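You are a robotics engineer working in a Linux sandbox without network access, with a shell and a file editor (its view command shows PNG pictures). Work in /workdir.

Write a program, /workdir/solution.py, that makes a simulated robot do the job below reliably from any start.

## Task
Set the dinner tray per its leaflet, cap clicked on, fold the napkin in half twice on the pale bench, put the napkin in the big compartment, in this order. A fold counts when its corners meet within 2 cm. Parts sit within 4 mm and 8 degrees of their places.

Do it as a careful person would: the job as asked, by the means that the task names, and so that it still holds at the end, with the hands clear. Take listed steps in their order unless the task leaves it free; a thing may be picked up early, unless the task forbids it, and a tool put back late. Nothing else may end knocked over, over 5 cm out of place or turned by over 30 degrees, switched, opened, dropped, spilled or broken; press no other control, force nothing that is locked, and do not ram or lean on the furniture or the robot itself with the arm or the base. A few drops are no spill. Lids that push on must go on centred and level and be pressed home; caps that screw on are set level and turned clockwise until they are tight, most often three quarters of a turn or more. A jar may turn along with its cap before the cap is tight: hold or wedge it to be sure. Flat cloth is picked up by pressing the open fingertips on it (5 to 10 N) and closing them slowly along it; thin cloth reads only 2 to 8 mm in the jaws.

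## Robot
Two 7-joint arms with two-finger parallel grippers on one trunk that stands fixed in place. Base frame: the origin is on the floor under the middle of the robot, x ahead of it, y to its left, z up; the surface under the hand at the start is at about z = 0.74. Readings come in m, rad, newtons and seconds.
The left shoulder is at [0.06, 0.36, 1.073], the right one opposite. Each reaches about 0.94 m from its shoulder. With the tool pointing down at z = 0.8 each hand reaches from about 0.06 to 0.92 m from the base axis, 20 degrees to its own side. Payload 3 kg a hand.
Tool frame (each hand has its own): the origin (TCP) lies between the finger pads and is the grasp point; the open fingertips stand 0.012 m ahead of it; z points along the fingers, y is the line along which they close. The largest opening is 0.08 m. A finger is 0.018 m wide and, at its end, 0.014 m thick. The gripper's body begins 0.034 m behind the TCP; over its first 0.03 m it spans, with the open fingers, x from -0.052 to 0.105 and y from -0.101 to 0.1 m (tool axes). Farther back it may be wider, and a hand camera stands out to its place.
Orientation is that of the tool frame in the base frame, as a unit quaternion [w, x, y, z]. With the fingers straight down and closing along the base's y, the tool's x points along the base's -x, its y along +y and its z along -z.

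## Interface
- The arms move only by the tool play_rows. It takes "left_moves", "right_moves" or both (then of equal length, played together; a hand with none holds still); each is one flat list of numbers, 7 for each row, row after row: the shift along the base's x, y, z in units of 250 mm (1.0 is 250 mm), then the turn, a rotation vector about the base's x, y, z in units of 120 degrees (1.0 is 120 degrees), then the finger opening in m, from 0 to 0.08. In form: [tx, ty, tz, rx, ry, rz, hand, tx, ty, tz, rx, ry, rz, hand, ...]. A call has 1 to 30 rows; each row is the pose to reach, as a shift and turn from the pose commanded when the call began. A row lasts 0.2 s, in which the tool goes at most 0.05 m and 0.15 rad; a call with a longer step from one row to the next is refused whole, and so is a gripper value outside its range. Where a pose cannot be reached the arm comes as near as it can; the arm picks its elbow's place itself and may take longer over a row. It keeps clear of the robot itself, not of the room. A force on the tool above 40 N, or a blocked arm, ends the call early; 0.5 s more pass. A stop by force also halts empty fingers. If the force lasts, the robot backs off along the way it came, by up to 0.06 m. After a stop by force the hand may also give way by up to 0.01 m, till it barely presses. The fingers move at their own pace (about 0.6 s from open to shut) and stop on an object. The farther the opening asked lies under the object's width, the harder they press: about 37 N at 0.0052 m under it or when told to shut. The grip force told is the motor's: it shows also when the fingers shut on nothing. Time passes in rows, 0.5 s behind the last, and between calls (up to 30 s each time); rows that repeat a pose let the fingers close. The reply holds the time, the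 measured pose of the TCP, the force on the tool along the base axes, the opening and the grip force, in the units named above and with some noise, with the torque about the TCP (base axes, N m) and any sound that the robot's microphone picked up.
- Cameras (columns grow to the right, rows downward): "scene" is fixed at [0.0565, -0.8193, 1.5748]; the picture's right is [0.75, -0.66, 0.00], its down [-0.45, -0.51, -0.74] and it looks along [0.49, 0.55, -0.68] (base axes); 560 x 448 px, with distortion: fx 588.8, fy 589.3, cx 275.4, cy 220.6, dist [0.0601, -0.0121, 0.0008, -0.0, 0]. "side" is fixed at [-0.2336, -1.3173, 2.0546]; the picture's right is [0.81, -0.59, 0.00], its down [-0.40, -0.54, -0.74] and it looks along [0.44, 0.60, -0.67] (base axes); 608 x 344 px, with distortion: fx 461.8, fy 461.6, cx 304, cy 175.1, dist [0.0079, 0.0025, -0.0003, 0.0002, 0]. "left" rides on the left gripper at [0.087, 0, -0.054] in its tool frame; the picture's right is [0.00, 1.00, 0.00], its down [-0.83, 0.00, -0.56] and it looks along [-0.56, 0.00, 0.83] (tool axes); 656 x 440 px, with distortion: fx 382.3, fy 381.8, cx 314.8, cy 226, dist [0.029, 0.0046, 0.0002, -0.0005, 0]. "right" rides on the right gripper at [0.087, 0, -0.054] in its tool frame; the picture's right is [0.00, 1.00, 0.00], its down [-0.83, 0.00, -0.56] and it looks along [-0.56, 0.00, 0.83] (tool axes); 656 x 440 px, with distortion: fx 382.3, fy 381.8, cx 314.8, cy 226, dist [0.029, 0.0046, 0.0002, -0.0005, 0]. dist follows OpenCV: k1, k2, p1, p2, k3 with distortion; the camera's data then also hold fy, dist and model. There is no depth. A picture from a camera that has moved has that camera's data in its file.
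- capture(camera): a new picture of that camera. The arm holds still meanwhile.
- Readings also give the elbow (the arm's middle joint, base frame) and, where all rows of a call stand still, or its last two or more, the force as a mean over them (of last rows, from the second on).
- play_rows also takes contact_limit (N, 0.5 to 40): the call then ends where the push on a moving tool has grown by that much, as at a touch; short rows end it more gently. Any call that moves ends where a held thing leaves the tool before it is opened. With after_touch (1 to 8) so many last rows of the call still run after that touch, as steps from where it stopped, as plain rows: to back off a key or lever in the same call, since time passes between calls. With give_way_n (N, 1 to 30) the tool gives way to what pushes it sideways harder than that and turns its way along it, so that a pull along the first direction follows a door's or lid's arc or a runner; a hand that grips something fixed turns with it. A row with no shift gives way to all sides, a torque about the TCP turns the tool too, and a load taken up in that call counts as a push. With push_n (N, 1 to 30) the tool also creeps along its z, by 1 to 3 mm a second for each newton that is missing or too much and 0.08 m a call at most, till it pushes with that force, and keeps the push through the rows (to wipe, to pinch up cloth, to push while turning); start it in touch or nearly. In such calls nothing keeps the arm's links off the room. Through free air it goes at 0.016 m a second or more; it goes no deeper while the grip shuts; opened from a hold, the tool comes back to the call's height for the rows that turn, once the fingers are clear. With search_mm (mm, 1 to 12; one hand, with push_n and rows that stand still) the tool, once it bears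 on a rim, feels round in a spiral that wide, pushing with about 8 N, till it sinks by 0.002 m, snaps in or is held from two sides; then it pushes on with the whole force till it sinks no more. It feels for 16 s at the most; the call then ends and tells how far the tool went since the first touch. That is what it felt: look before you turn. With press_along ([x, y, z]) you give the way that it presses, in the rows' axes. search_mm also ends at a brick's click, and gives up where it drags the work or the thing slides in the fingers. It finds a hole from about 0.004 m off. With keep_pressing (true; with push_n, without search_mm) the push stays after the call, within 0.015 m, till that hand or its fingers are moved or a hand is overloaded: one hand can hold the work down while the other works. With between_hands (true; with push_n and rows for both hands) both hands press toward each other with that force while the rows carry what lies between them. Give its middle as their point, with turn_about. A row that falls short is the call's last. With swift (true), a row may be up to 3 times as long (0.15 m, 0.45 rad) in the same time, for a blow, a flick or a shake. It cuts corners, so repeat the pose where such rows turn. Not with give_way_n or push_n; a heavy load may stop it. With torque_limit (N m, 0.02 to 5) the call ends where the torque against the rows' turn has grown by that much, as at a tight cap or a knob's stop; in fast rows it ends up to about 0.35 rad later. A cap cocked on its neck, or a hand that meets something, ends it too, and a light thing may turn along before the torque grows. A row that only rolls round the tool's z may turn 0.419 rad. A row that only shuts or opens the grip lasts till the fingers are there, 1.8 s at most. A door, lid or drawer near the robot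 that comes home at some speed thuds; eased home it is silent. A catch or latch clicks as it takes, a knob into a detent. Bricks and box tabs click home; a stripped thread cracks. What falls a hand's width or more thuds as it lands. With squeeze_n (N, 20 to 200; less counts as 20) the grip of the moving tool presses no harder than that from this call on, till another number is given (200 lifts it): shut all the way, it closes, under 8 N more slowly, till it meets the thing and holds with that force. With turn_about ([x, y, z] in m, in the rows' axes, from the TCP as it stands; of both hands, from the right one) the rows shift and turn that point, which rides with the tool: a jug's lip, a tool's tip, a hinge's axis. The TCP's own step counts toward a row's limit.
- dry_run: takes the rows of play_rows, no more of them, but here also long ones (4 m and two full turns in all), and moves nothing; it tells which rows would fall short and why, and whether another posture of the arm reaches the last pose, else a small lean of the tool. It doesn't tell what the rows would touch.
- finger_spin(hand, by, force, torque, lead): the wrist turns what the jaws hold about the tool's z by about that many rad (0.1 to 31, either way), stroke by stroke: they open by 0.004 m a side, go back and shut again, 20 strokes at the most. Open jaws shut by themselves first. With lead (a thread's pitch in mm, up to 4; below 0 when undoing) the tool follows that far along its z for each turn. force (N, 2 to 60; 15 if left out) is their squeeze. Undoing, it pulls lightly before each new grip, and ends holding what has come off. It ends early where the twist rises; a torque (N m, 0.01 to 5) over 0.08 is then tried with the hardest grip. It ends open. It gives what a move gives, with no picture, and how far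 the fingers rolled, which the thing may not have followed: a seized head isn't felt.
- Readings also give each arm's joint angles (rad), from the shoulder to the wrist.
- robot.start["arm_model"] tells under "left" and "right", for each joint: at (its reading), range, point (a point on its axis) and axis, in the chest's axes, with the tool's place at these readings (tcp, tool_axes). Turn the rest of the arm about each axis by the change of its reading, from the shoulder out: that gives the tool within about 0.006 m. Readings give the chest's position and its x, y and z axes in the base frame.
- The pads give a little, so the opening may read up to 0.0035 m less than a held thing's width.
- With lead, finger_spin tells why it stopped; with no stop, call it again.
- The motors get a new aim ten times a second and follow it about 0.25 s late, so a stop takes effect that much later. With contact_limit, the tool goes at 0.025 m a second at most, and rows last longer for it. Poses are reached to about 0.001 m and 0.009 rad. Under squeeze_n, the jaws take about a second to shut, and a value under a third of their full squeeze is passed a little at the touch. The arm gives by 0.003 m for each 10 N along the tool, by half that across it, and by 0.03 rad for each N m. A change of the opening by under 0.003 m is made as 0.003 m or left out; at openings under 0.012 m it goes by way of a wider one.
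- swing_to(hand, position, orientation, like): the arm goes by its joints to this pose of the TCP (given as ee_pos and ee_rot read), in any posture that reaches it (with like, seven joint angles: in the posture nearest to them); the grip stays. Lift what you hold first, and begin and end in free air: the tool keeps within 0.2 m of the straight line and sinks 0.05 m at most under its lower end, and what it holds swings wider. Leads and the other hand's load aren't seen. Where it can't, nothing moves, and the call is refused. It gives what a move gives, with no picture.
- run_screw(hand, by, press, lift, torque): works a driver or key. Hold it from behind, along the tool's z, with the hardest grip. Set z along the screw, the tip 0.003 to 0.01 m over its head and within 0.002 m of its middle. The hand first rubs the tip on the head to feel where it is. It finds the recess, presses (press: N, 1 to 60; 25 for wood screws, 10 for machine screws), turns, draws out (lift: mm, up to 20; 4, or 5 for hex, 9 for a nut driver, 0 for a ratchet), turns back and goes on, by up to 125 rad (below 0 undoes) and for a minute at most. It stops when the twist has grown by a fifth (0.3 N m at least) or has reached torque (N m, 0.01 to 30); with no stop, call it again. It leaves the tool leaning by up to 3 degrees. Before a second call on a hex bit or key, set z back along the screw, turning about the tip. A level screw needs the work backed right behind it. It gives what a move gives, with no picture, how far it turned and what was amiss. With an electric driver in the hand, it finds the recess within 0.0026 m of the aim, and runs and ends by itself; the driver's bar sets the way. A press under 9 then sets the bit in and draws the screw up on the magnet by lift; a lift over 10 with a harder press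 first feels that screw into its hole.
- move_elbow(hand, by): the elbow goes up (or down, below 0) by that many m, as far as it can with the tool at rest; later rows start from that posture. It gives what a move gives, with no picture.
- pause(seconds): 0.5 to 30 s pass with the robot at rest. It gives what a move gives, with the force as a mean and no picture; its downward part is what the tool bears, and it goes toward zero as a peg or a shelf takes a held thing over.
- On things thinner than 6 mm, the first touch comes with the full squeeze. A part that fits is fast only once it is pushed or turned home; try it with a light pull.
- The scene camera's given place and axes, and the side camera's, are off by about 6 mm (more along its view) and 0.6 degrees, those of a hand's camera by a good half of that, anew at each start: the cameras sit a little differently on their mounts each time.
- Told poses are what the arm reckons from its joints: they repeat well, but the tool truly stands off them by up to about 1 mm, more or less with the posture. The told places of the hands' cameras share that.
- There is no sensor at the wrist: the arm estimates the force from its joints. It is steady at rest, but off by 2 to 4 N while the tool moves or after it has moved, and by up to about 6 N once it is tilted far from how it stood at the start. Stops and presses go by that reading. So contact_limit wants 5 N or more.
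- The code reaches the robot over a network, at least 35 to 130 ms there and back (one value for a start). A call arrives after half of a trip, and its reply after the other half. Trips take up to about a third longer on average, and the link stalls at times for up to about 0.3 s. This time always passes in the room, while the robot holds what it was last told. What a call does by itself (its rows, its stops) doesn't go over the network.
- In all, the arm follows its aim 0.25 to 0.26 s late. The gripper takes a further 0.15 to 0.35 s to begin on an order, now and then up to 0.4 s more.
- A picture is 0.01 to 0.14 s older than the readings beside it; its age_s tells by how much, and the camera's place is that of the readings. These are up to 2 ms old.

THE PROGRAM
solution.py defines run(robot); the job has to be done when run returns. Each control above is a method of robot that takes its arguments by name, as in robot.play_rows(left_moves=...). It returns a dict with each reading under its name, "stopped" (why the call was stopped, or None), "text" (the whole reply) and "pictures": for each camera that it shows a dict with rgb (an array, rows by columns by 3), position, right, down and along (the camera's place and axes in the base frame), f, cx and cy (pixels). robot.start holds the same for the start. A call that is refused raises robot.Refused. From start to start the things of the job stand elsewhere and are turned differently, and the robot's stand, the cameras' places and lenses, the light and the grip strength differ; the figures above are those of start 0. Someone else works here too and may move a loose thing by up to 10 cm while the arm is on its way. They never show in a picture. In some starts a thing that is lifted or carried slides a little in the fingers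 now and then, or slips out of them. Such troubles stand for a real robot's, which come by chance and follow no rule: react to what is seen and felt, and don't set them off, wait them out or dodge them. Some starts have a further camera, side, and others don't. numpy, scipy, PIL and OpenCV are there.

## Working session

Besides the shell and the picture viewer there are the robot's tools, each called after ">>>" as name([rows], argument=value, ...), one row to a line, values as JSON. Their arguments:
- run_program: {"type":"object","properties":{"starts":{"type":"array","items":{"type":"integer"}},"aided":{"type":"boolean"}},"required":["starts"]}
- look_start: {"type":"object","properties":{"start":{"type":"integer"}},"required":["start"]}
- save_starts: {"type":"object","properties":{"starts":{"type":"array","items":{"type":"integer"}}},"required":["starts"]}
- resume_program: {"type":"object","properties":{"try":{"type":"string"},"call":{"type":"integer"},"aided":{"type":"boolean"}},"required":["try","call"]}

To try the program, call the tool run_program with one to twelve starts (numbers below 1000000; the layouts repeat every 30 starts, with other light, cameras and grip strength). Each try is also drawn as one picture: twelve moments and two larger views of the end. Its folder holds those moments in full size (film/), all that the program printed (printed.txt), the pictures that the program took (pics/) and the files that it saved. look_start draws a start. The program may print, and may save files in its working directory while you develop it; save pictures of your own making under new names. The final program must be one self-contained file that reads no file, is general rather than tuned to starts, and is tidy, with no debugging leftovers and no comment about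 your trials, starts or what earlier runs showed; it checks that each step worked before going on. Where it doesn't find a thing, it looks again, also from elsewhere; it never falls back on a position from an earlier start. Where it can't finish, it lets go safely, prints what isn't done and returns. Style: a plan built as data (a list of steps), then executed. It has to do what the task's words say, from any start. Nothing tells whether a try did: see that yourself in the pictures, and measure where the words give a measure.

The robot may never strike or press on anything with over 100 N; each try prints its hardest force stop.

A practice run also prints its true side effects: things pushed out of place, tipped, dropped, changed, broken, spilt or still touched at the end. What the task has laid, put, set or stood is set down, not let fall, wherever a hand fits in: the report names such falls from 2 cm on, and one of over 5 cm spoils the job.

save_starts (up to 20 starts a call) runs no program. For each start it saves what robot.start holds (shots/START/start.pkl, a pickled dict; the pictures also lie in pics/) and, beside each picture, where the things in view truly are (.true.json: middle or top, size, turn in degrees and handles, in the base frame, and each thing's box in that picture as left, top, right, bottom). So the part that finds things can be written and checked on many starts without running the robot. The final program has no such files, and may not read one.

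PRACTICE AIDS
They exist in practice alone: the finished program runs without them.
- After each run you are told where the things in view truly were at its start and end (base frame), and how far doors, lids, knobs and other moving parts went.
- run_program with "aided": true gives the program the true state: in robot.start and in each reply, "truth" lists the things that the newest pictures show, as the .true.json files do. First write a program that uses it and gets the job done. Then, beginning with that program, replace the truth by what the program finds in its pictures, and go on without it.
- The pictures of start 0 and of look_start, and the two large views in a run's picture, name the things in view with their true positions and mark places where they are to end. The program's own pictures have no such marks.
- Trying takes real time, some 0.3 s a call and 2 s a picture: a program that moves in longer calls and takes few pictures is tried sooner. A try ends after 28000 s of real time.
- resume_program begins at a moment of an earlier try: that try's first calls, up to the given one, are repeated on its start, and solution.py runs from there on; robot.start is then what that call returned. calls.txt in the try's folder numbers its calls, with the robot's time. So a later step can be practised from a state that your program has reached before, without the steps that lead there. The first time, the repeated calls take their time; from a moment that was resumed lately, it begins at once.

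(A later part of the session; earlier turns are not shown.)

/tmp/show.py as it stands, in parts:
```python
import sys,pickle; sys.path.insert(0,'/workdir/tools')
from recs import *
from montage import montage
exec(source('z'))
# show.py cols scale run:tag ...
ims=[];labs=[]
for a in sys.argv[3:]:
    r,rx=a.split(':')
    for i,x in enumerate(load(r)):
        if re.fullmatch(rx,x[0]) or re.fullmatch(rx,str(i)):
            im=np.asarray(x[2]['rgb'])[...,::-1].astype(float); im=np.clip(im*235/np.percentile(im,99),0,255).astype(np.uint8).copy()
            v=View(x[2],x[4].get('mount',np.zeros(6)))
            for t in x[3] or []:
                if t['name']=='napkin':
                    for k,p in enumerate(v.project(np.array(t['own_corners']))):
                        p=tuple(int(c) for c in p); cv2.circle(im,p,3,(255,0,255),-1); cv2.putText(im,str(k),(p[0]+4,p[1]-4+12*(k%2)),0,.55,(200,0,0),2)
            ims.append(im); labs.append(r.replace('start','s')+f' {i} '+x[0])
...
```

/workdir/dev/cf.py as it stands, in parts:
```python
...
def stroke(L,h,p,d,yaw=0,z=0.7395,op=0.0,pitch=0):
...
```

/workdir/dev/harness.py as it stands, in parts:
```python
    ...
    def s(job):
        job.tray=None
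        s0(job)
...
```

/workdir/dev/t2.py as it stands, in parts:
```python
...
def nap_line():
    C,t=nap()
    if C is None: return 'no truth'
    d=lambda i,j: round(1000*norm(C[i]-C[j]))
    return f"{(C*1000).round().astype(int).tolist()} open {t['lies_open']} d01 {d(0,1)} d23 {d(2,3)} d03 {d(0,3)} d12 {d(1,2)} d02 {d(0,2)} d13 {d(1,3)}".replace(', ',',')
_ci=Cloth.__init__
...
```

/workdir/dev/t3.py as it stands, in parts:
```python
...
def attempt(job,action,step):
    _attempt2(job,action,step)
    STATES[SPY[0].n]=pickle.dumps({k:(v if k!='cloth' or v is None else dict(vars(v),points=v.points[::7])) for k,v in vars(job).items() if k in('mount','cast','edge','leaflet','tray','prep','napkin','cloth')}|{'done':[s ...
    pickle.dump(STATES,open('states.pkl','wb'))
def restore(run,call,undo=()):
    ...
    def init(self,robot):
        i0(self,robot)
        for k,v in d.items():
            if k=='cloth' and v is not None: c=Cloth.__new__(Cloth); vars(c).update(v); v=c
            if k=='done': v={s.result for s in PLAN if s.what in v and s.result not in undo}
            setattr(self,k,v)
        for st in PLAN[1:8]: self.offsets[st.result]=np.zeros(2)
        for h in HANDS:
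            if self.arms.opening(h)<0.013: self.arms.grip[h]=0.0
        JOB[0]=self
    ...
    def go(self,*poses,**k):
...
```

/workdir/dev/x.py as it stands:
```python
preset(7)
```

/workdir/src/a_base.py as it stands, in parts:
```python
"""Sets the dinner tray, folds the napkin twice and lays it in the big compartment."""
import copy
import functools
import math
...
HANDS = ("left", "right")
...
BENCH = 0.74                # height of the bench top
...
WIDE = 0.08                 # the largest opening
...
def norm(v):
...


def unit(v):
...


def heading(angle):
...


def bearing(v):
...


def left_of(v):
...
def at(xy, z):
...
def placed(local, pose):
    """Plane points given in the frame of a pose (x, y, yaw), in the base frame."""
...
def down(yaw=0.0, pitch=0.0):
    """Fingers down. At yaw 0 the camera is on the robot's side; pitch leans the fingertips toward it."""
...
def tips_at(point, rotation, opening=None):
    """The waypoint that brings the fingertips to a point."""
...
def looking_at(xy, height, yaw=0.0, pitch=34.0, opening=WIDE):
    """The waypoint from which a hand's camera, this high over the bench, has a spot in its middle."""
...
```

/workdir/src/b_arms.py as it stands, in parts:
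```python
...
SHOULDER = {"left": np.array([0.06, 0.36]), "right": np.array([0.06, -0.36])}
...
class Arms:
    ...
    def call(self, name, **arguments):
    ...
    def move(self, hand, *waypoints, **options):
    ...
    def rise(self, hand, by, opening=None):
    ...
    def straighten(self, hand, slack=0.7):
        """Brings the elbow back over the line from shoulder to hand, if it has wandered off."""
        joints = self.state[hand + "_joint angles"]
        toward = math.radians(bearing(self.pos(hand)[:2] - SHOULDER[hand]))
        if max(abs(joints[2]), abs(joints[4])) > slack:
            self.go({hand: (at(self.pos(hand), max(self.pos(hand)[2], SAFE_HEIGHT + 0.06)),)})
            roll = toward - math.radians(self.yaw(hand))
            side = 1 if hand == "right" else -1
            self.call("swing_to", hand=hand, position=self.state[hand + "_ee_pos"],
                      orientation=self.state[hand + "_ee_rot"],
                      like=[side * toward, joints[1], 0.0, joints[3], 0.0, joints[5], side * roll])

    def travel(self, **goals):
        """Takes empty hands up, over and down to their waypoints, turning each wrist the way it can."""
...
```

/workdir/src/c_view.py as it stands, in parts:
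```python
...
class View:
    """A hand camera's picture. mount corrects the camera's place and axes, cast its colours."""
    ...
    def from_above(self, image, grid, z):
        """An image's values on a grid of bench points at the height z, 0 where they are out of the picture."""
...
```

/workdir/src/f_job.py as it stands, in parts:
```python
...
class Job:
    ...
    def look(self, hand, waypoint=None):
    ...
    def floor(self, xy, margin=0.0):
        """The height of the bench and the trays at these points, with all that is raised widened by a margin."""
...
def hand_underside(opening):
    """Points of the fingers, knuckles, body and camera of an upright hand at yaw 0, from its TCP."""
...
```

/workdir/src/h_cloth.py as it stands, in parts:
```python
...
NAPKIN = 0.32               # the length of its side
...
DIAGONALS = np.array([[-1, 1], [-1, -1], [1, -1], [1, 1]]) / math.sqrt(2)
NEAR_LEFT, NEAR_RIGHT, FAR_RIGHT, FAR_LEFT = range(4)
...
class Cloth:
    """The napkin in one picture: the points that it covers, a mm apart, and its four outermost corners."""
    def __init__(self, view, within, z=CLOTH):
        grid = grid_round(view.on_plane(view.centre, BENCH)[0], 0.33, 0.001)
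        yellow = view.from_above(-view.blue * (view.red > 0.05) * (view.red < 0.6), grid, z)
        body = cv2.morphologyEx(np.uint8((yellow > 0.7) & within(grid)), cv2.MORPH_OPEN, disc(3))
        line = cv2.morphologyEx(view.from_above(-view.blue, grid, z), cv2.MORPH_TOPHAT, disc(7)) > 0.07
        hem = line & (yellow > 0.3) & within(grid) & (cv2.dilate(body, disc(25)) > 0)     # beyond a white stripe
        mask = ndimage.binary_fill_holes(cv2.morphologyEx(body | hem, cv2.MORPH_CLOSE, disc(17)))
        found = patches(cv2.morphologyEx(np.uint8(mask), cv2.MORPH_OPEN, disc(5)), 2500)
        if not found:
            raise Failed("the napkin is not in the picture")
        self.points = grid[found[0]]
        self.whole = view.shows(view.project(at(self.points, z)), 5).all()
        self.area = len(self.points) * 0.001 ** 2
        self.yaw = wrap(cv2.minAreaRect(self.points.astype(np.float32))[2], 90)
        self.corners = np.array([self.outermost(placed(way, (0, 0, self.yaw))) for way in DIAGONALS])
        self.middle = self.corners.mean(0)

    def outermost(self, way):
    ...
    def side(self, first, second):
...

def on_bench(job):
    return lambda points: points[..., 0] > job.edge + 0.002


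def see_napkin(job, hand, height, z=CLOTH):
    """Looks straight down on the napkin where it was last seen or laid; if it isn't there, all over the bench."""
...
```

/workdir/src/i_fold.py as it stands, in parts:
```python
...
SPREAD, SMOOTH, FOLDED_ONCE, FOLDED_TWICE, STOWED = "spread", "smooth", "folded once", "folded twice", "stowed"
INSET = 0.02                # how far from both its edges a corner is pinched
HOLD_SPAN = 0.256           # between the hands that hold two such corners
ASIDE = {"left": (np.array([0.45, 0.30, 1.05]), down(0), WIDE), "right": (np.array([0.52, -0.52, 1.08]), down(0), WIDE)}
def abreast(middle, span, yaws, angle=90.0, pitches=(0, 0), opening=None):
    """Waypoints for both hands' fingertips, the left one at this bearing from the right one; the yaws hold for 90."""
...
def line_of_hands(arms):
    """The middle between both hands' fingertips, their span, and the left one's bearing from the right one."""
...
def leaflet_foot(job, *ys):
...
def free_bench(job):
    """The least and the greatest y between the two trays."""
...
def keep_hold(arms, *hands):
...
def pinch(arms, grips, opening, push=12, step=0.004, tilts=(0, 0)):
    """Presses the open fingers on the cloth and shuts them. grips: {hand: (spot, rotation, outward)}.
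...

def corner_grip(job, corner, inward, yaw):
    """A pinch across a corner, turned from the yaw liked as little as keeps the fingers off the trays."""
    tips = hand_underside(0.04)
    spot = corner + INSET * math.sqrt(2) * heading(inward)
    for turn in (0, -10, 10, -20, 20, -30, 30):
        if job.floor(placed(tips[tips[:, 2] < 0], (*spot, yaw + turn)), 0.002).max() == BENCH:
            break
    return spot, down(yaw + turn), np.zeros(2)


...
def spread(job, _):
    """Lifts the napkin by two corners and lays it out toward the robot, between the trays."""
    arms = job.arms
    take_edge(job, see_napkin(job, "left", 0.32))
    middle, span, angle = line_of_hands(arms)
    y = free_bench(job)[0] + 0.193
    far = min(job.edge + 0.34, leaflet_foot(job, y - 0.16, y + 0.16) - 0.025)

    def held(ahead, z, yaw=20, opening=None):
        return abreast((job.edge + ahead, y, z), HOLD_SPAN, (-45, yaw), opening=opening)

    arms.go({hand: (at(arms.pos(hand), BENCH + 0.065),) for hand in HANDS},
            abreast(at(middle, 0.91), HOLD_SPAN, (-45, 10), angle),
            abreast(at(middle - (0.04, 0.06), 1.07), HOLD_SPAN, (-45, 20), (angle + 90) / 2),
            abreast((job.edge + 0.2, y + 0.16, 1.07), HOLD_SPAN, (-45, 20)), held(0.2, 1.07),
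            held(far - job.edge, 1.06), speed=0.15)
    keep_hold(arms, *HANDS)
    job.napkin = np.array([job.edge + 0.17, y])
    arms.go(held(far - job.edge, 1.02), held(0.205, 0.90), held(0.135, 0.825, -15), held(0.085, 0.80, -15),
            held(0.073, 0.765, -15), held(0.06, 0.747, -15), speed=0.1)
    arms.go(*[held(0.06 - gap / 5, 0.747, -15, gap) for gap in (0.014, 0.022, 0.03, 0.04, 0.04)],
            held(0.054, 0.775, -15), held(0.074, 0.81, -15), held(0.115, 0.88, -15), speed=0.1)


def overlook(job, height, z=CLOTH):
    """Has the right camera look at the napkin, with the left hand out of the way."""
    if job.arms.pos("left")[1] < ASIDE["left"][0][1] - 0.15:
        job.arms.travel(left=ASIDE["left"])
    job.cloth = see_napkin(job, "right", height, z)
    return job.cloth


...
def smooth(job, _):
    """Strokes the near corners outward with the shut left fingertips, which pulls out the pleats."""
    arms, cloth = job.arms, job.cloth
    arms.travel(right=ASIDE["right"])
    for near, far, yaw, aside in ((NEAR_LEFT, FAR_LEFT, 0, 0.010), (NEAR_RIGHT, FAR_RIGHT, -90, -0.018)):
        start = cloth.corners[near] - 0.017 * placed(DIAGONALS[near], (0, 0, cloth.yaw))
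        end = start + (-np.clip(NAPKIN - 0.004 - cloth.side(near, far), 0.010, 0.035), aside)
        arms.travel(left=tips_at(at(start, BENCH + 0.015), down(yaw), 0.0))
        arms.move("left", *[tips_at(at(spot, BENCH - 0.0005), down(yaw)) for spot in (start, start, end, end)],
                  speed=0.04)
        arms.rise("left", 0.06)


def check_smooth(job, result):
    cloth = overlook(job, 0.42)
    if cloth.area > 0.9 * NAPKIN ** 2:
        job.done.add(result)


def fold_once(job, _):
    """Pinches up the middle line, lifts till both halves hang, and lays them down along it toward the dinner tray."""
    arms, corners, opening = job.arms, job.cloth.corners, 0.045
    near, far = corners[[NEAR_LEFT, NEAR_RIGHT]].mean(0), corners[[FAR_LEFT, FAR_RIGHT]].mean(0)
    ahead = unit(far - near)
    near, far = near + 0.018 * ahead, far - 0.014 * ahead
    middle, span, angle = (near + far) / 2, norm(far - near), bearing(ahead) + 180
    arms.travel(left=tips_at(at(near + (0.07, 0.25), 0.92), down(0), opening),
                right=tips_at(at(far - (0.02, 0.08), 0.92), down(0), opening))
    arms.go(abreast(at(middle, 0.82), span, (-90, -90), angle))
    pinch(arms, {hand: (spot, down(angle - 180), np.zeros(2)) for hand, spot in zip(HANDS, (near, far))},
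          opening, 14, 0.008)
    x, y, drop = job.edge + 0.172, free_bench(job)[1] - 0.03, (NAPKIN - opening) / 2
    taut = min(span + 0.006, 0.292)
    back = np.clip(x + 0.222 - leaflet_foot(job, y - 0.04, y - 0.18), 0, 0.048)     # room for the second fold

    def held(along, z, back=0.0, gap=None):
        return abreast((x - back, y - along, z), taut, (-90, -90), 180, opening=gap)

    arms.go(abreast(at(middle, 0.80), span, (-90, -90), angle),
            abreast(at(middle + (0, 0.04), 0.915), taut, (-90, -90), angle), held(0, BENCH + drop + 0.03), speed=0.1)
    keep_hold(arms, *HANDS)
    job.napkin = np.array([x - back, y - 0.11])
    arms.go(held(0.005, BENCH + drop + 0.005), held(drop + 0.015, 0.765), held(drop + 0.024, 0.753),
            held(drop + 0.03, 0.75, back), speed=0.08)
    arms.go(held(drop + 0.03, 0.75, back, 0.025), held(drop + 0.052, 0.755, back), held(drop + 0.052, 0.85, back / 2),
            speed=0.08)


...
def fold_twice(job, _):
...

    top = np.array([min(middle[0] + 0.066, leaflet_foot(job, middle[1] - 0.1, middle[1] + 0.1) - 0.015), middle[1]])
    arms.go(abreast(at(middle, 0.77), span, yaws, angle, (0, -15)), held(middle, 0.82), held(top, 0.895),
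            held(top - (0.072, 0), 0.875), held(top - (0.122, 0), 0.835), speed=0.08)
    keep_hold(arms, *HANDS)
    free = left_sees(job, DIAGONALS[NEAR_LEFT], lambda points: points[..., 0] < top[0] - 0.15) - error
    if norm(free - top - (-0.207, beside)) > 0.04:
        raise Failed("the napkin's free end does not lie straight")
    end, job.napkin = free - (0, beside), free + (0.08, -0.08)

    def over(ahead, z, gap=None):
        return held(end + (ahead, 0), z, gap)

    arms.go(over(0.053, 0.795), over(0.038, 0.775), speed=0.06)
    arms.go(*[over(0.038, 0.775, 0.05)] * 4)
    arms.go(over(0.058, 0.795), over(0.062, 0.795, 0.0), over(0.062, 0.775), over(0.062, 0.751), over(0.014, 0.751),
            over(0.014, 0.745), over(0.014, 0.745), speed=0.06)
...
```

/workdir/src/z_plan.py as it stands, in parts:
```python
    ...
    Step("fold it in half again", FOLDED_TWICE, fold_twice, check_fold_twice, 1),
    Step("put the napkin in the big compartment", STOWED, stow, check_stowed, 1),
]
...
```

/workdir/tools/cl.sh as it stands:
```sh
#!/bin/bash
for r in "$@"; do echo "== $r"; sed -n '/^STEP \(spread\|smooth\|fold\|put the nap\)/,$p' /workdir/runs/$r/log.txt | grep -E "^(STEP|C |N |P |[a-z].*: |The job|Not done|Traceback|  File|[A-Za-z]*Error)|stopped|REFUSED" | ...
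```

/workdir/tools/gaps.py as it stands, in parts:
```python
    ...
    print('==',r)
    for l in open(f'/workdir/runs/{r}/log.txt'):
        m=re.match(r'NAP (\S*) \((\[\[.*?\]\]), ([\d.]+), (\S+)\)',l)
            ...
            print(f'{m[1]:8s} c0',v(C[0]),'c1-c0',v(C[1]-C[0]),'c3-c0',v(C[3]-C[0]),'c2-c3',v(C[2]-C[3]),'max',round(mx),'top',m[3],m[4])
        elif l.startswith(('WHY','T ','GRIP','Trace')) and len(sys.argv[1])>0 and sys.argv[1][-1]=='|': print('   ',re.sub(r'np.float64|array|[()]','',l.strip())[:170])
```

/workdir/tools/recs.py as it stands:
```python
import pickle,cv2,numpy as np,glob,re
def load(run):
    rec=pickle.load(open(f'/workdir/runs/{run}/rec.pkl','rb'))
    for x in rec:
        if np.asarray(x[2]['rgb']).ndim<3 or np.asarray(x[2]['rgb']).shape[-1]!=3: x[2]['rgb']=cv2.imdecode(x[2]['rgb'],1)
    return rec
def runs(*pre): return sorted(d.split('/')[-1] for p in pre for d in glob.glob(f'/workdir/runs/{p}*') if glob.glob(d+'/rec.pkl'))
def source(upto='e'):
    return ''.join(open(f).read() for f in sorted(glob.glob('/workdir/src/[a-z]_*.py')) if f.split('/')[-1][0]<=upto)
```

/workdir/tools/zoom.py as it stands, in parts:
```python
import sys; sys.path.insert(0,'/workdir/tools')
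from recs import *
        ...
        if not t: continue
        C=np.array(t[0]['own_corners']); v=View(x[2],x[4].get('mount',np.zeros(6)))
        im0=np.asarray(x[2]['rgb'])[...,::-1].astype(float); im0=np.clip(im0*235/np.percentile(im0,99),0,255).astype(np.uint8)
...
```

View /workdir/view/out.png

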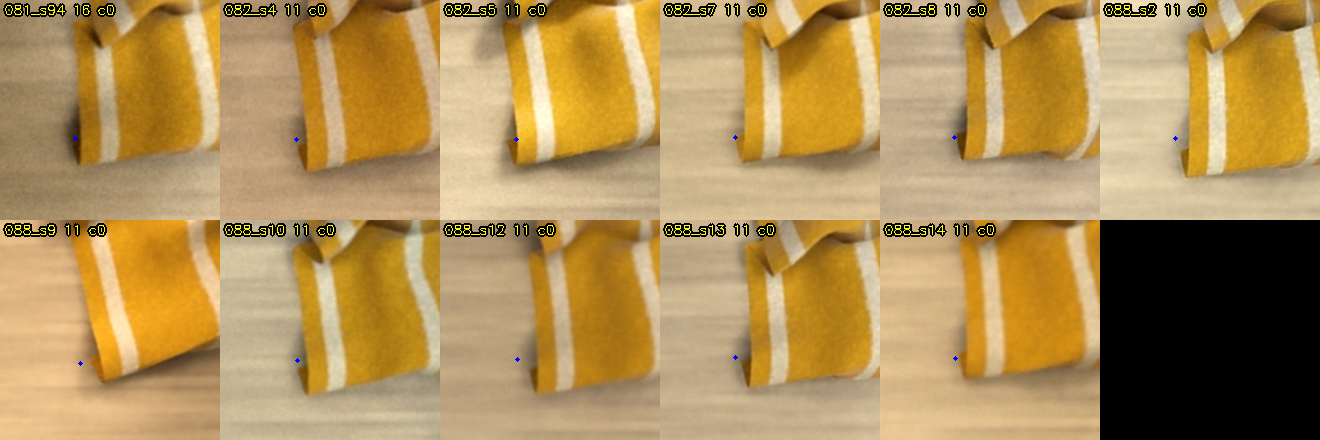

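```bash
cd /workdir; cat > tools/vec.py <<'EOF'
import sys,re,glob
import numpy as np
for pre in sys.argv[1:]:
  for d in sorted(glob.glob(f'/workdir/runs/{pre}*/log.txt'),key=lambda d:int(d.split('start')[-1].split('/')[0])):
    out={}; step=''
    for l in open(d):
        if l.startswith('STEP'): step=l.split(' call')[0].split()[-1]
        elif l.startswith('N [[') and step in('check_fold_once','check_fold_twice','check_stowed'):
            C=np.array(eval(l.split()[1])); out[step[6:]]=str((C[1:]-C[0]).tolist() if step!='check_fold_once' else [(C[1]-C[0]).tolist(),(C[2]-C[3]).tolist()]).replace(' ','')
    print(d.split('/')[-2].replace('start','s'),*out.values())
EOF
python3 tools/vec.py 081 088;  python3 tools/zoom.py 5 120 1.1 m $(for s in 2 10 13 14; do n=$(grep -c LOOK runs/088_start$s/log.txt); echo -n "088_start$s:$((n-2))|$((n-1)) "; done)
```

```text
081_s94 [[22,23,7],[21,-11,-1]] [[23,25,0],[6,30,5],[20,34,0]] [[26,31,2],[-7,15,2],[11,23,0]]
088_s2 [[4,-16,5],[5,-9,-1]] [[5,-15,0],[0,-2,9],[-2,2,9]] [[9,-11,0],[-1,-6,6],[-4,-2,6]]
088_s9
088_s10 [[9,-6,-10],[1,-6,-1]] [[4,-9,-4],[-11,-12,5],[-15,-8,4]] [[5,-7,-7],[-14,-12,-2],[-17,-12,-2]]
088_s12 [[6,-37,3],[-1,-12,-1]] [[-4,-33,-1],[11,-11,6],[-6,-6,11]] [[-1,-29,-1],[19,-8,7],[-3,-9,12]]
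088_s13 [[6,-9,0],[2,-6,-1]] [[3,-11,0],[-9,-4,9],[-17,-2,2]] [[4,-9,0],[-14,-11,6],[-17,-11,6]]
088_s14 [[4,-10,0],[6,-8,-1]] [[4,-9,0],[-7,-10,15],[-11,-3,11]] [[4,-5,-1],[-9,-13,8],[-14,-8,5]]
```

View /workdir/view/out.png

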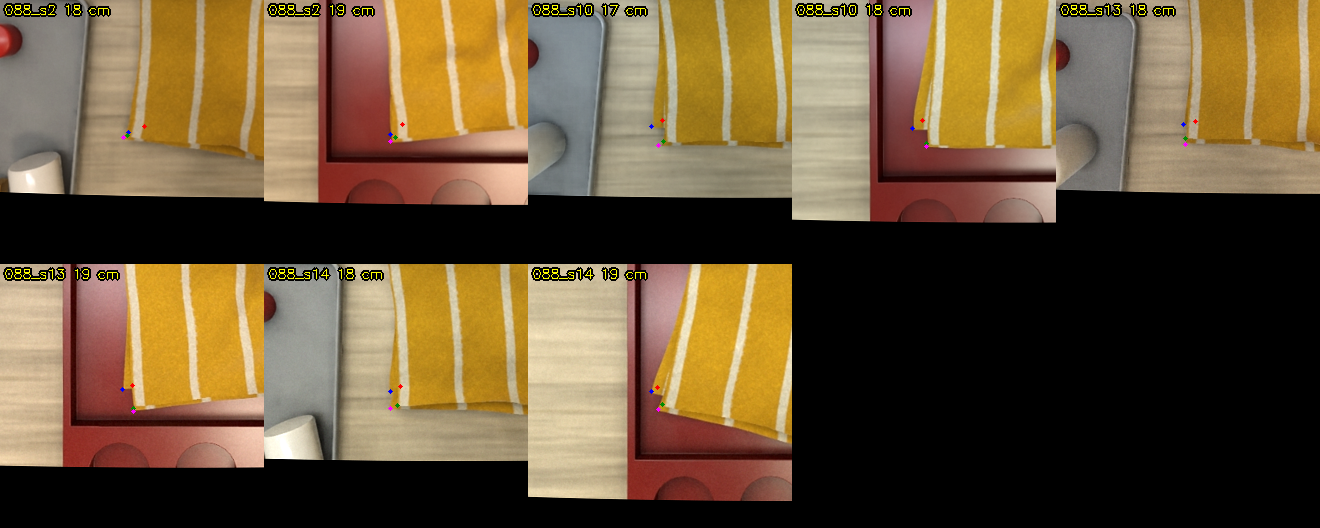

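```bash
cd /workdir; cat > /tmp/st.py <<'EOF'
import sys; sys.path.insert(0,'/workdir/tools')
from recs import *
exec(source('z'))
for r in runs('081','082','088'):
    R=load(r); best=None
    for x in R:
        t=[t for t in x[3] or [] if t['name']=='napkin']
        if x[0]=='see_napkin' and x[1]=='right' and t and t[0]['lies_open']>.96: best=x,np.array(t[0]['own_corners'])[:,:2]
    x,C=best; v=View(x[2],x[4]['mount'],x[4]['cast'],0.08); out=[]
    for (i,j,k,l) in((1,0,2,3),(2,3,1,0)):
        a,b=C[i]+.02*unit(C[k]-C[i]),C[j]+.02*unit(C[l]-C[j]); u=unit(b-a); m=(a+b)/2; s=np.arange(-.18,.18,.0005)
        g=m+s[:,None,None]*u+np.arange(-.006,.007,.002)[None,:,None]*left_of(u)
        p=v.from_above(v.blue,g,BENCH+.002).mean(1); y=ndimage.gaussian_filter1d(p,3); lo=np.median(y)
        pk=[n for n in range(30,len(s)-30) if y[n]==y[n-30:n+30].max() and y[n]>lo+.3 and abs(s[n])<.12]
        pos=[round(1000*np.sum(s[n-20:n+21]*np.maximum(y[n-20:n+21]-lo-.15,0))/np.sum(np.maximum(y[n-20:n+21]-lo-.15,0)),1) for n in pk]
        out.append((round(1000*norm(b-a)),pos))
    tr=[t for t in x[3] if t['name']=='big compartment']
    print(r,str(out).replace('np.float64',''),re.search(r'T survey \[(.*?)\]',open(f'/workdir/runs/{r}/log.txt').read()).group(1))
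EOF
python3 /tmp/st.py
```

```text
081_start94 [(315, [(-104.6), (-55.7), (-5.0), (45.1), (95.1)]), (318, [(-102.6), (-53.4), (-3.5), (45.4), (94.4)])]  0.5216 -0.5231 -0.0453
082_start4 [(316, [(-106.9), (-57.8), (-6.7), (43.4), (93.2)]), (318, [(-105.1), (-55.7), (-5.8), (43.2), (92.2)])]  0.5226 -0.5252 -0.348 
082_start5 [(314, [(-104.0), (-56.0), (-5.8), (43.3), (90.8)]), (320, [(-106.6), (-56.7), (-7.0), (42.4), (91.4)])]  0.5209 -0.5264 -0.2825
082_start7 [(318, [(-107.3), (-58.2), (-7.5), (43.3), (93.5)]), (318, [(-103.7), (-54.1), (-4.5), (44.1), (92.7)])]  0.5227 -0.5254  0.2467
082_start8 [(319, [(-105.8), (-57.0), (-6.3), (44.2), (94.6)]), (318, [(-105.7), (-56.0), (-5.8), (43.1), (92.0)])]  0.5202 -0.5254  0.1074
088_start10 [(310, [(-107.0), (-58.7), (-8.2), (41.7), (89.8)]), (318, [(-105.2), (-55.2), (-5.2), (44.0), (92.8)])]  0.5214 -0.5263  0.2885
088_start12 [(313, [(-107.2), (-58.1), (-7.3), (43.3), (92.0)]), (319, [(-105.2), (-55.1), (-5.0), (44.3), (93.4)])]  0.5219 -0.5254  0.572 
088_start13 [(319, [(-107.1), (-58.3), (-7.7), (42.7), (93.4)]), (318, [(-105.0), (-56.1), (-6.4), (42.8), (91.4)])]  0.523  -0.5259 -0.1011
088_start14 [(314, [(-103.5), (-54.9), (-4.3), (45.5), (93.8)]), (319, [(-103.7), (-54.1), (-3.9), (45.1), (94.3)])]  0.5201 -0.5244 -0.0362
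088_start2 [(313, [(-104.9), (-56.1), (-5.8), (44.1), (92.6)]), (319, [(-105.3), (-55.3), (-4.9), (44.1), (93.1)])]  0.5209 -0.5259 -0.1736
088_start9 [(294, [(-70.6), (-20.1), (30.8), (81.4)]), (318, [(-104.0), (-53.9), (-3.8), (45.6), (94.9)])]  0.522  -0.5235  0.0646
```

```bash
cd /workdir
python3 - <<'EOF'
p='/workdir/src/i_fold.py'; s=open(p).read()
a=s.index('def corner_grip'); b=s.index('def overlook')
s=s[:a]+'''def stroke(arms, start, end, yaw):
    """Presses the shut left fingertips on the cloth and draws it along."""
    arms.travel(left=tips_at(at(start, BENCH + 0.015), down(yaw), 0.0))
    arms.move("left", *[tips_at(at(spot, BENCH - 0.0005), down(yaw)) for spot in (start, start, end, end)], speed=0.04)
    arms.rise("left", 0.06)


def take_corner(job, hand, corner, inward):
    """Has a close look at a corner and pinches across it, with both fingers on the cloth and off the trays."""
    def grip(turn=0):
        spot = corner + INSET * math.sqrt(2) * heading(inward)
        return spot, down(inward + turn, np.clip((0.785 - norm(spot - SHOULDER[hand])) / 0.0037, -7, 0))

    view = job.look(hand, tips_at(at(grip()[0], BENCH + 0.09), grip()[1], WIDE))
    corner = Cloth(view, lambda points: norm(points - corner) < 0.11).outermost(-heading(inward))
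    tips = hand_underside(0.04)
    tips = tips[tips[:, 2] < 0]
    turn = min((0, -10, 10, -20, 20, -30, 30),
               key=lambda turn: job.floor(placed(tips, (*grip()[0], inward + turn)), 0.002).max())
    pinch(job.arms, {hand: (*grip(turn), np.zeros(2))}, 0.04)


def take_edge(job):
    """Draws out the corner that sticks out of the heap, till the next one shows, and takes both."""
    arms, heap = job.arms, see_napkin(job, "left", 0.32)
    corner = heap.outermost(DIAGONALS[NEAR_RIGHT])
    goal = np.array([corner[0] + 0.028, heap.points[:, 1].max() - 0.28])
    if norm(corner - SHOULDER["right"]) > 0.778:
        stroke(arms, corner + (0.018, 0.014), goal + (-0.012, 0.02), 0)
        corner = goal + (-0.03, 0.006)
    arms.travel(left=ASIDE["left"][:1] + (down(-45), WIDE))
    take_corner(job, "right", corner, 50)
    arms.go({"right": (at(arms.pos("right"), BENCH + 0.047),)}, {"right": tips_at(at(goal, BENCH + 0.03), down(0))},
            speed=0.12)
    keep_hold(arms, "right")
    drawn = Cloth(job.look("left", looking_at(heap.corners[NEAR_LEFT], 0.30, -45, 25)), on_bench(job))
    corner = drawn.outermost(DIAGONALS[NEAR_LEFT])
    take_corner(job, "left", corner, bearing(goal - INSET * np.ones(2) - corner) + 45)


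def spare_depth(job):
    """How much farther from the bench's edge than needs be the leaflet lets the napkin lie."""
    return np.clip(leaflet_foot(job, *free_bench(job)) - job.edge - 0.40, 0, 0.015)


def spread(job, _):
    """Lifts the napkin by two corners and lays it out toward the robot, between the trays."""
    arms = job.arms
    take_edge(job)
    middle, span, angle = line_of_hands(arms)
    x, y = job.edge + spare_depth(job), free_bench(job)[0] + 0.193
    far = min(0.34, leaflet_foot(job, y - 0.16, y + 0.16) - 0.025 - x)

    def held(ahead, z, opening=None):
        return abreast((x + ahead, y, z), HOLD_SPAN, (-45, 68), opening=opening)

    arms.go({hand: (at(arms.pos(hand), BENCH + 0.065),) for hand in HANDS},
            abreast(at(middle, 0.91), HOLD_SPAN, (-45, 10), angle),
            abreast(at(middle - (0.04, 0.06), 1.07), HOLD_SPAN, (-45, 30), (angle + 90) / 2),
            abreast((x + 0.2, y + 0.16, 1.07), HOLD_SPAN, (-45, 50)), held(0.2, 1.07), held(far, 1.06), speed=0.15)
    keep_hold(arms, *HANDS)
    job.napkin = np.array([x + 0.17, y])
    arms.go(held(far, 1.02), held(0.205, 0.90), held(0.135, 0.825), held(0.085, 0.80), held(0.073, 0.765),
            held(0.06, 0.747), speed=0.1)
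    arms.go(*[held(0.06 - gap / 5, 0.747, gap) for gap in (0.014, 0.022, 0.03, 0.04, 0.04)],
            held(0.054, 0.775), held(0.064, 0.81), held(0.115, 0.88), speed=0.1)


'''+s[b:]
s=s.replace("INSET = 0.02   ","INSET = 0.024  ").replace("HOLD_SPAN = 0.256","HOLD_SPAN = 0.250")
a=s.index("        end = start + (-np.clip"); b=s.index("def check_smooth")
s=s[:a]+"        stroke(arms, start, start + (-np.clip(NAPKIN - 0.004 - cloth.side(near, far), 0.010, 0.035), aside), yaw)\n\n\n"+s[b:]
s=s.replace("near, far = near + 0.018 * ahead, far - 0.014 * ahead","near, far = (job.cloth.centred(spot, left_of(ahead)) for spot in (near + 0.018 * ahead, far - 0.014 * ahead))")
s=s.replace("x, y, drop = job.edge + 0.172,","x, y, drop = job.edge + 0.172 + spare_depth(job),")
s=s.replace("end, job.napkin = free - (0, beside),","end, job.napkin = free + (0.01, -beside),")
open(p,'w').write(s)
p='/workdir/src/h_cloth.py'; s=open(p).read()
s=s.replace("        self.points = grid[found[0]]\n","        self.view, self.points = view, grid[found[0]]\n")
s=s.replace('''

def on_bench''','''
    def centred(self, spot, leftward):
        """A spot near the open napkin's middle line, put right on it by the stripe that runs beside that line."""
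        steps = np.arange(-0.026, 0.016, 0.0005)
        grid = spot + steps[:, None, None] * leftward + np.linspace(-0.005, 0.005, 6)[:, None] * left_of(leftward)
        blue = self.view.from_above(self.view.blue, grid, BENCH + 0.002).mean(1)
        white = np.maximum(blue - np.median(blue) - 0.15, 0)
        return spot + (np.average(steps, weights=white) + 0.0045) * leftward if white.max() > 0.15 else spot


def on_bench''')
open(p,'w').write(s)
p='/workdir/src/b_arms.py'; s=open(p).read()
s=s.replace('''            self.call("swing_to", hand=hand, position=self.state[hand + "_ee_pos"],
                      orientation=self.state[hand + "_ee_rot"],
                      like=[side * toward, joints[1], 0.0, joints[3], 0.0, joints[5], side * roll])''','''            with contextlib.suppress(self.robot.Refused):
                self.call("swing_to", hand=hand, position=self.state[hand + "_ee_pos"],
                          orientation=self.state[hand + "_ee_rot"],
                          like=[side * toward, joints[1], 0.0, joints[3], 0.0, joints[5], side * roll])''')
open(p,'w').write(s)
p='/workdir/src/a_base.py'; s=open(p).read()
s=s.replace("import copy\n","import contextlib\nimport copy\n")
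open(p,'w').write(s)
p='/workdir/dev/t3.py'; s=open(p).read()
s=s.replace("dict(vars(v),points=v.points[::7])","dict(vars(v),points=v.points[::7],view=getattr(v.view,'index',None))")
s=s.replace("vars(c).update(v); v=c","vars(c).update(v); v=c; c.view=old_view(run,c.view) if vars(c).get('view') is not None else None")
s+='''def old_view(run,i):
    x=pickle.load(open(f'/workdir/runs/{run}/rec.pkl','rb'))[i]
    return View(dict(x[2],rgb=cv2.imdecode(x[2]['rgb'],1)),x[4]['mount'],x[4]['cast'],x[4][x[1]+'_opening'])
'''
open(p,'w').write(s)
EOF
head -14 src/a_base.py; grep -B3 -A2 REFUSED runs/088_start9/log.txt | cut -c1-200; tools/build.sh dev/t2.py dev/t3.py dev/x.py
```

```text
"""Sets the dinner tray, folds the napkin twice and lays it in the big compartment."""
import contextlib
import copy
import functools
import math
from collections import Counter, namedtuple

import cv2
import numpy as np
from scipy import ndimage
from scipy.optimize import least_squares
from scipy.spatial.transform import Rotation

HANDS = ("left", "right")
  #67 play_rows {} rt=4.4 t=155.2 | l[9] [0.3302, -0.2383, 0.8613] F[-0.1, -1.1, 0.0] o=0.0251 g=0.0 | r[9] [0.6075, -0.2381, 0.8618] F[0.3, 0.7, -1.0] o=0.0251 g=0.0
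STEP fold the napkin in half check_fold_once call 67
  #68 play_rows {} rt=1.2 t=156.3 | l[3] [0.3305, -0.2386, 0.9389] F[0.3, 0.2, 0.1] o=0.0251 g=0.0 || left hand SHORT: row 3 (row 3: the arm would meet the other arm; short by 0.011 m and 0.0 rad)
  REFUSED swing_to it found no way there; nothing moved
fold the napkin in half: it found no way there; nothing moved
  #69 play_rows {} rt=1.1 t=157.7 | r[2] [0.6076, -0.2383, 0.9018] F[1.0, 0.3, -0.6] o=0.0251 g=0.1
```

>>> run_program(starts=[20,9,12], aided=true)

```text
start 20: the program ran to its end; ended at 263 s after 116 calls; force stops 0; side effects: none; picture: runs/089_start20/film.png
truly, at the start (base frame, m): tea cup middle [0.495, 0.222, 0.78], turned -86.0 degrees; dipping dish middle [0.5, 0.14, 0.757], turned -86.0 degrees; vinegar flask middle [0.505, 0.064, 0.779], turned -86.0 degrees; tea cup lid middle [0.576, 0.187, 0.758], turned -86.0 degrees; walnut chopstick middle [0.411, 0.137, 0.759], turned -86.0 degrees; walnut chopstick middle [0.445, 0.139, 0.759], turned -86.0 degrees; flask cap middle [0.581, 0.097, 0.754], turned -86.0 degrees; napkin middle [0.722, 0.315, 0.757], its own corners [[0.663, 0.377, 0.741], [0.644, 0.237, 0.741], [0.801, 0.249, 0.741], [0.784, 0.394, 0.741]], 25% lying open; pale bench top [0.746, -0.2, 0.74], turned -90.0 degrees; big compartment top [0.626, -0.475, 0.745], turned -90.0 degrees; grey prep tray middle [0.503, 0.142, 0.748], turned -86.0 degrees; bamboo peg middle [0.515, 0.575, 0.791], turned -90.0 degrees; bamboo peg middle [0.559, 0.575, 0.791], turned -90.0 degrees; bamboo peg middle [0.603, 0.575, 0.791], turned -90.0 degrees; bamboo peg middle [0.647, 0.575, 0.791], turned -90.0 degrees; bamboo peg middle [0.515, 0.62, 0.791],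 turned -90.0 degrees
truly, at the end (base frame, m): tea cup middle [0.495, 0.222, 0.78], turned -86.0 degrees; dipping dish middle [0.5, 0.14, 0.757], turned -86.0 degrees; vinegar flask middle [0.505, 0.064, 0.779], turned -86.0 degrees; tea cup lid middle [0.576, 0.187, 0.758], turned -86.0 degrees; walnut chopstick middle [0.411, 0.137, 0.759], turned -86.0 degrees; walnut chopstick middle [0.445, 0.139, 0.759], turned -86.0 degrees; flask cap middle [0.581, 0.097, 0.754], turned -86.0 degrees; napkin middle [0.631, -0.483, 0.751], its own corners [[0.549, -0.409, 0.75], [0.552, -0.409, 0.746], [0.679, -0.519, 0.764], [0.532, -0.42, 0.749]], 26% lying open; pale bench top [0.746, -0.2, 0.74], turned -90.0 degrees; big compartment top [0.626, -0.475, 0.745], turned -90.0 degrees; dinner tray middle [0.571, -0.475, 0.748], turned -90.0 degrees; grey prep tray middle [0.503, 0.142, 0.748], turned -86.0 degrees; bamboo peg middle [0.515, 0.575, 0.791], turned -90.0 degrees; dinner tray leaflet middle [0.927, -0.195, 0.873], turned -108.0 degrees; bamboo peg middle [0.559, 0.575, 0.791], turned -90.0 degrees; bamboo peg middle [0.603, 0.575, 0.791], turned -90.0 degrees

start 9: the program ran to its end; ended at 155 s after 70 calls; force stops 0; side effects: none; picture: runs/089_start9/film.png
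truly, at the start (base frame, m): tea cup middle [0.429, 0.186, 0.78], turned -89.0 degrees; dipping dish middle [0.43, 0.104, 0.757], turned -89.0 degrees; vinegar flask middle [0.431, 0.028, 0.779], turned -89.0 degrees; tea cup lid middle [0.507, 0.147, 0.758], turned -89.0 degrees; walnut chopstick middle [0.341, 0.105, 0.759], turned -89.0 degrees; walnut chopstick middle [0.375, 0.105, 0.759], turned -89.0 degrees; flask cap middle [0.508, 0.057, 0.754], turned -89.0 degrees; napkin middle [0.672, 0.265, 0.757], its own corners [[0.613, 0.327, 0.741], [0.594, 0.187, 0.741], [0.751, 0.199, 0.741], [0.734, 0.344, 0.741]], 25% lying open; pale bench top [0.696, -0.25, 0.74], turned -90.0 degrees; big compartment top [0.576, -0.525, 0.745], turned -90.0 degrees; dinner tray leaflet middle [0.87, -0.243, 0.873], turned -84.0 degrees; bamboo peg middle [0.597, 0.525, 0.791], turned -90.0 degrees; bamboo peg middle [0.553, 0.525, 0.791], turned -90.0 degrees; dinner tray middle [0.521, -0.525, 0.748], turned -90.0 degrees; bamboo peg middle [0.509, 0.525, 0.791], turned -90.0 degrees; chopstick cup middle [0.686, 0.548, 0.79], turned -90.0 degrees
truly, at the end (base frame, m): tea cup middle [0.429, 0.186, 0.78], turned -89.0 degrees; dipping dish middle [0.43, 0.104, 0.757], turned -89.0 degrees; vinegar flask middle [0.431, 0.028, 0.779], turned -89.0 degrees; tea cup lid middle [0.507, 0.147, 0.758], turned -89.0 degrees; walnut chopstick middle [0.341, 0.105, 0.759], turned -89.0 degrees; walnut chopstick middle [0.375, 0.105, 0.759], turned -89.0 degrees; flask cap middle [0.508, 0.057, 0.754], turned -89.0 degrees; napkin middle [0.435, -0.203, 0.741], its own corners [[0.277, -0.067, 0.702], [0.297, -0.38, 0.741], [0.611, -0.334, 0.741], [0.539, -0.025, 0.741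]], 95% lying open; pale bench top [0.696, -0.25, 0.74], turned -90.0 degrees; big compartment top [0.576, -0.525, 0.745], turned -90.0 degrees; bamboo peg middle [0.465, 0.525, 0.791], turned -90.0 degrees; bamboo peg middle [0.509, 0.525, 0.791], turned -90.0 degrees; bamboo peg middle [0.553, 0.525, 0.791], turned -90.0 degrees; grey prep tray middle [0.433, 0.106, 0.748], turned -89.0 degrees; bamboo peg middle [0.597, 0.525, 0.791], turned -90.0 degrees; bamboo peg middle [0.465, 0.57, 0.791], turned -90.0 degrees

start 12: the program ran to its end; ended at 72 s after 39 calls; force stops 0; side effects: none; picture: runs/089_start12/film.png
truly, at the start (base frame, m): tea cup middle [0.441, 0.177, 0.78], turned -93.0 degrees; dipping dish middle [0.438, 0.095, 0.757], turned -93.0 degrees; vinegar flask middle [0.434, 0.019, 0.779], turned -93.0 degrees; tea cup lid middle [0.517, 0.133, 0.758], turned -93.0 degrees; walnut chopstick middle [0.349, 0.101, 0.759], turned -93.0 degrees; walnut chopstick middle [0.383, 0.1, 0.759], turned -93.0 degrees; flask cap middle [0.513, 0.044, 0.754], turned -93.0 degrees; napkin middle [0.672, 0.265, 0.757], its own corners [[0.613, 0.327, 0.741], [0.594, 0.187, 0.741], [0.751, 0.199, 0.741], [0.734, 0.344, 0.741]], 25% lying open; pale bench top [0.696, -0.25, 0.74], turned -90.0 degrees; big compartment top [0.576, -0.525, 0.745], turned -90.0 degrees; grey prep tray middle [0.441, 0.097, 0.748], turned -93.0 degrees; dinner tray leaflet middle [0.748, -0.129, 0.873], turned -89.0 degrees; bamboo peg middle [0.597, 0.525, 0.791], turned -90.0 degrees; bamboo peg middle [0.553, 0.525, 0.791], turned -90.0 degrees; bamboo peg middle [0.509, 0.525, 0.791], turned -90.0 degrees; bamboo peg middle [0.465, 0.525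, 0.791], turned -90.0 degrees
truly, at the end (base frame, m): tea cup middle [0.441, 0.177, 0.78], turned -93.0 degrees; dipping dish middle [0.438, 0.095, 0.757], turned -93.0 degrees; vinegar flask middle [0.434, 0.019, 0.779], turned -93.0 degrees; tea cup lid middle [0.517, 0.133, 0.758], turned -93.0 degrees; walnut chopstick middle [0.349, 0.101, 0.759], turned -93.0 degrees; walnut chopstick middle [0.383, 0.1, 0.759], turned -93.0 degrees; flask cap middle [0.513, 0.044, 0.754], turned -93.0 degrees; napkin middle [0.669, 0.264, 0.757], its own corners [[0.609, 0.338, 0.741], [0.601, 0.192, 0.76], [0.752, 0.199, 0.741], [0.734, 0.344, 0.741]], 27% lying open; pale bench top [0.696, -0.25, 0.74], turned -90.0 degrees; big compartment top [0.576, -0.525, 0.745], turned -90.0 degrees; grey prep tray middle [0.441, 0.097, 0.748], turned -93.0 degrees; dinner tray leaflet middle [0.748, -0.129, 0.873], turned -89.0 degrees; peg block middle [0.531, 0.548, 0.749], turned -90.0 degrees; chopstick cup middle [0.686, 0.548, 0.79], turned -90.0 degrees
```

```bash
cd /workdir; python3 tools/sum.py 089; python3 tools/vec.py 089
```

```text
089_s9 sp 0.87/.81; sm 0.95/.88; sm 0.95/.86; !check_smooth:smooth the napkin; fold the napkin in half; fold it in ha
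089_s12 !spread:stopped in row 3 (right hand): the held thing left the tool; th; !check_spread:the napkin is nowhere to be seen; !check_spread:spread the napkin on the bench; smooth the napkin; fold t
089_s20 sp 0.84/.79; sm 0.93/.87; sm 0.99/.93; F1 9,7; F2 8,177|14,166|172,16; END 5,178|20,169|171,23
089_s9
089_s12
089_s20 [[4,-6,-6],[0,-7,-1]] [[2,-7,-4],[102,-139,5],[-13,-4,1]] [[3,0,-4],[130,-110,14],[-17,-11,-1]]
```

```bash
cd /workdir; sed -n '/^STEP spread/,$p' runs/089_start12/log.txt | cut -c1-250 | head -40; tools/cl.sh 089_start9 | cut -c1-150;  python3 tools/show.py 5 0.45 "089_start9:1[1-9]" "089_start12:1[1-9]" "089_start20:1[1-9]|2[0-9]"
```

```text
STEP spread the napkin on the bench spread call 21
  #22 play_rows {} rt=5.2 t=39.2 | l[11] [0.6532, 0.2063, 0.9741] F[-1.2, 1.5, 1.1] o=0.08 g=0.1
  #23 capture {'camera': 'left'} rt=1.4
LOOK 10 see_napkin left
C take_edge True 0.218 [[587, 323], [589, 182], [742, 188], [752, 327]] [141, 153, 140, 165]
N [[613,327,741],[594,187,741],[751,199,741],[734,344,741]] open 0.25 d01 141 d23 146 d03 122 d12 157 d02 188 d13 210
  #24 play_rows {} rt=2.0 t=42.6 | l[9] [0.45, 0.2997, 1.05] F[0.8, -1.2, 1.8] o=0.08 g=0.0
  #25 play_rows {} rt=1.5 t=45.0 | r[9] [0.6114, 0.2072, 0.8434] F[0.6, 1.9, 1.6] o=0.08 g=0.0
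  #26 capture {'camera': 'right'} rt=1.3
LOOK 11 take_corner right
C take_edge True 0.080 [[601, 292], [592, 186], [695, 168], [680, 248]] [106, 104, 81, 90]
N [[613,327,741],[594,187,741],[751,199,741],[734,344,741]] open 0.25 d01 141 d23 146 d03 122 d12 157 d02 188 d13 210
  #27 play_rows {'squeeze_n': 200} rt=1.3 t=46.4 | r[3] [0.6152, 0.2089, 0.7762] F[0.0, 0.9, 0.2] o=0.0401 g=0.0
  #28 play_rows {} rt=1.7 t=47.4 | r[2] [0.6146, 0.2099, 0.7583] F[1.3, -0.6, 0.4] o=0.0401 g=0.1
  #29 play_rows {'push_n': 12, 'press_along': [0, 0, -1]} rt=19.5 t=57.0 | r[17] [0.6159, 0.2113, 0.7543] F[0.7, 1.2, 11.9] o=0.0038 g=3.3
  #30 play_rows {} rt=6.0 t=58.7 | r[2] [0.6149, 0.2093, 0.7546] F[-0.4, 0.7, 1.7] o=0.0017 g=21.6
P [('right', 0.0017, 21.6)]
  #31 play_rows {} rt=3.8 t=59.9 | r[9] [0.6151, 0.1986, 0.7862] F[0.3, -1.3, 0.3] o=0.0 g=16.3 || stopped in row 3 (right hand): the held thing left the tool; the commanded pose is now the measured one
spread the napkin on the bench: stopped in row 3 (right hand): the held thing left the tool; the commanded pose is now the measured one
  #32 play_rows {} rt=0.9 t=60.9 | r[2] [0.6154, 0.1985, 0.8256] F[1.2, 1.0, 0.4] o=0.0 g=16.5
  #33 play_rows {} rt=1.1 t=61.9 | r[2] [0.6221, 0.2053, 0.8897] F[-1.3, 1.9, 0.6] o=0.0 g=16.5
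STEP spread the napkin on the bench check_spread call 33
  #34 play_rows {} rt=1.9 t=63.5 | r[11] [0.6273, 0.208, 0.8998] F[-0.3, -0.4, -1.0] o=0.08 g=0.0 || right hand SHORT: row 2 (row 2: the arm is stretched; short by 0.007 m and 0.052 rad)
  #35 play_rows {} rt=2.2 t=64.5 | r[10] [0.6273, 0.2081, 0.9] F[-0.6, -0.3, -0.8] o=0.08 g=0.0 || right hand SHORT: row 2 (row 2: the arm is stretched; short by 0.018 m and 0.14 rad)
  #36 play_rows {} rt=3.3 t=67.6 | r[12] [0.5537, -0.2065, 1.0671] F[0.5, 0.9, -0.6] o=0.08 g=0.1
  #37 capture {'camera': 'right'} rt=1.2
LOOK 12 see_napkin right
  #38 play_rows {} rt=2.1 t=69.6 | r[8] [0.6549, -0.0804, 1.0668] F[-0.2, -0.6, -0.8] o=0.08 g=0.1 || right hand SHORT: row 5 (row 5: the arm is stretched; short by 0.006 m and 0.0 rad)
  #39 play_rows {} rt=3.6 t=72.1 | r[10] [0.5669, 0.0906, 1.065] F[-0.2, -0.1, -0.6] o=0.08 g=0.2 || right hand SHORT: row 7 (row 7: the arm is stretched; short by 0.039 m and 0.0 rad)
spread the napkin on the bench: the napkin is nowhere to be seen
Not done: spread the napkin on the bench; smooth the napkin; fold the napkin in half; fold it in half again; put the napkin in the big compartment
== 089_start9
STEP spread the napkin on the bench spread call 21
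C take_edge True 0.239 [[592,329],[595,183],[753,191],[766,333]] [146,158,143,175]
N [[613,327,741],[594,187,741],[751,199,741],[734,344,741]] open 0.25 d01 141 d23 146 d03 122 d12 157 d02 188 d13 210
C take_edge True 0.087 [[602,294],[592,188],[694,170],[686,250]] [106,104,80,95]
N [[613,327,741],[594,187,741],[751,199,741],[734,344,741]] open 0.25 d01 141 d23 146 d03 122 d12 157 d02 188 d13 210
P [('right',0.0018,25.1)]
C spread False 0.333 [[530,321],[568,168],[758,234],[753,330]] [158,201,97,223]
N [[542,327,741],[594,57,760],[778,216,741],[760,340,741]] open 0.52 d01 276 d23 125 d03 218 d12 244 d02 261 d13 329
C take_edge True 0.084 [[532,322],[556,215],[618,250],[641,335]] [110,71,88,109]
N [[542,327,741],[594,57,760],[778,216,741],[760,340,741]] open 0.52 d01 276 d23 125 d03 218 d12 244 d02 261 d13 329
P [('left',0.0021,25.3)]
C overlook True 0.819 [[329,-54],[337,-360],[643,-349],[595,-42]] [307,306,311,266]
N [[328,-58,743],[341,-356,754],[643,-349,741],[590,-40,741]] open 0.87 d01 298 d23 314 d03 263 d12 302 d02 429 d13 403
STEP smooth the napkin smooth call 48
C overlook True 0.889 [[297,-51],[317,-369],[629,-341],[572,-32]] [318,313,314,275]
N [[286,-57,752],[313,-369,741],[628,-341,741],[567,-31,741]] open 0.95 d01 313 d23 316 d03 282 d12 316 d02 445 d13 423
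STEP smooth the napkin smooth call 58
C overlook True 0.864 [[298,-62],[302,-379],[611,-335],[542,-26]] [317,313,316,248]
N [[277,-67,702],[297,-380,741],[611,-334,741],[539,-25,741]] open 0.95 d01 316 d23 317 d03 268 d12 317 d02 429 d13 430
Not done: smooth the napkin; fold the napkin in half; fold it in half again; put the napkin in the big compartment
```

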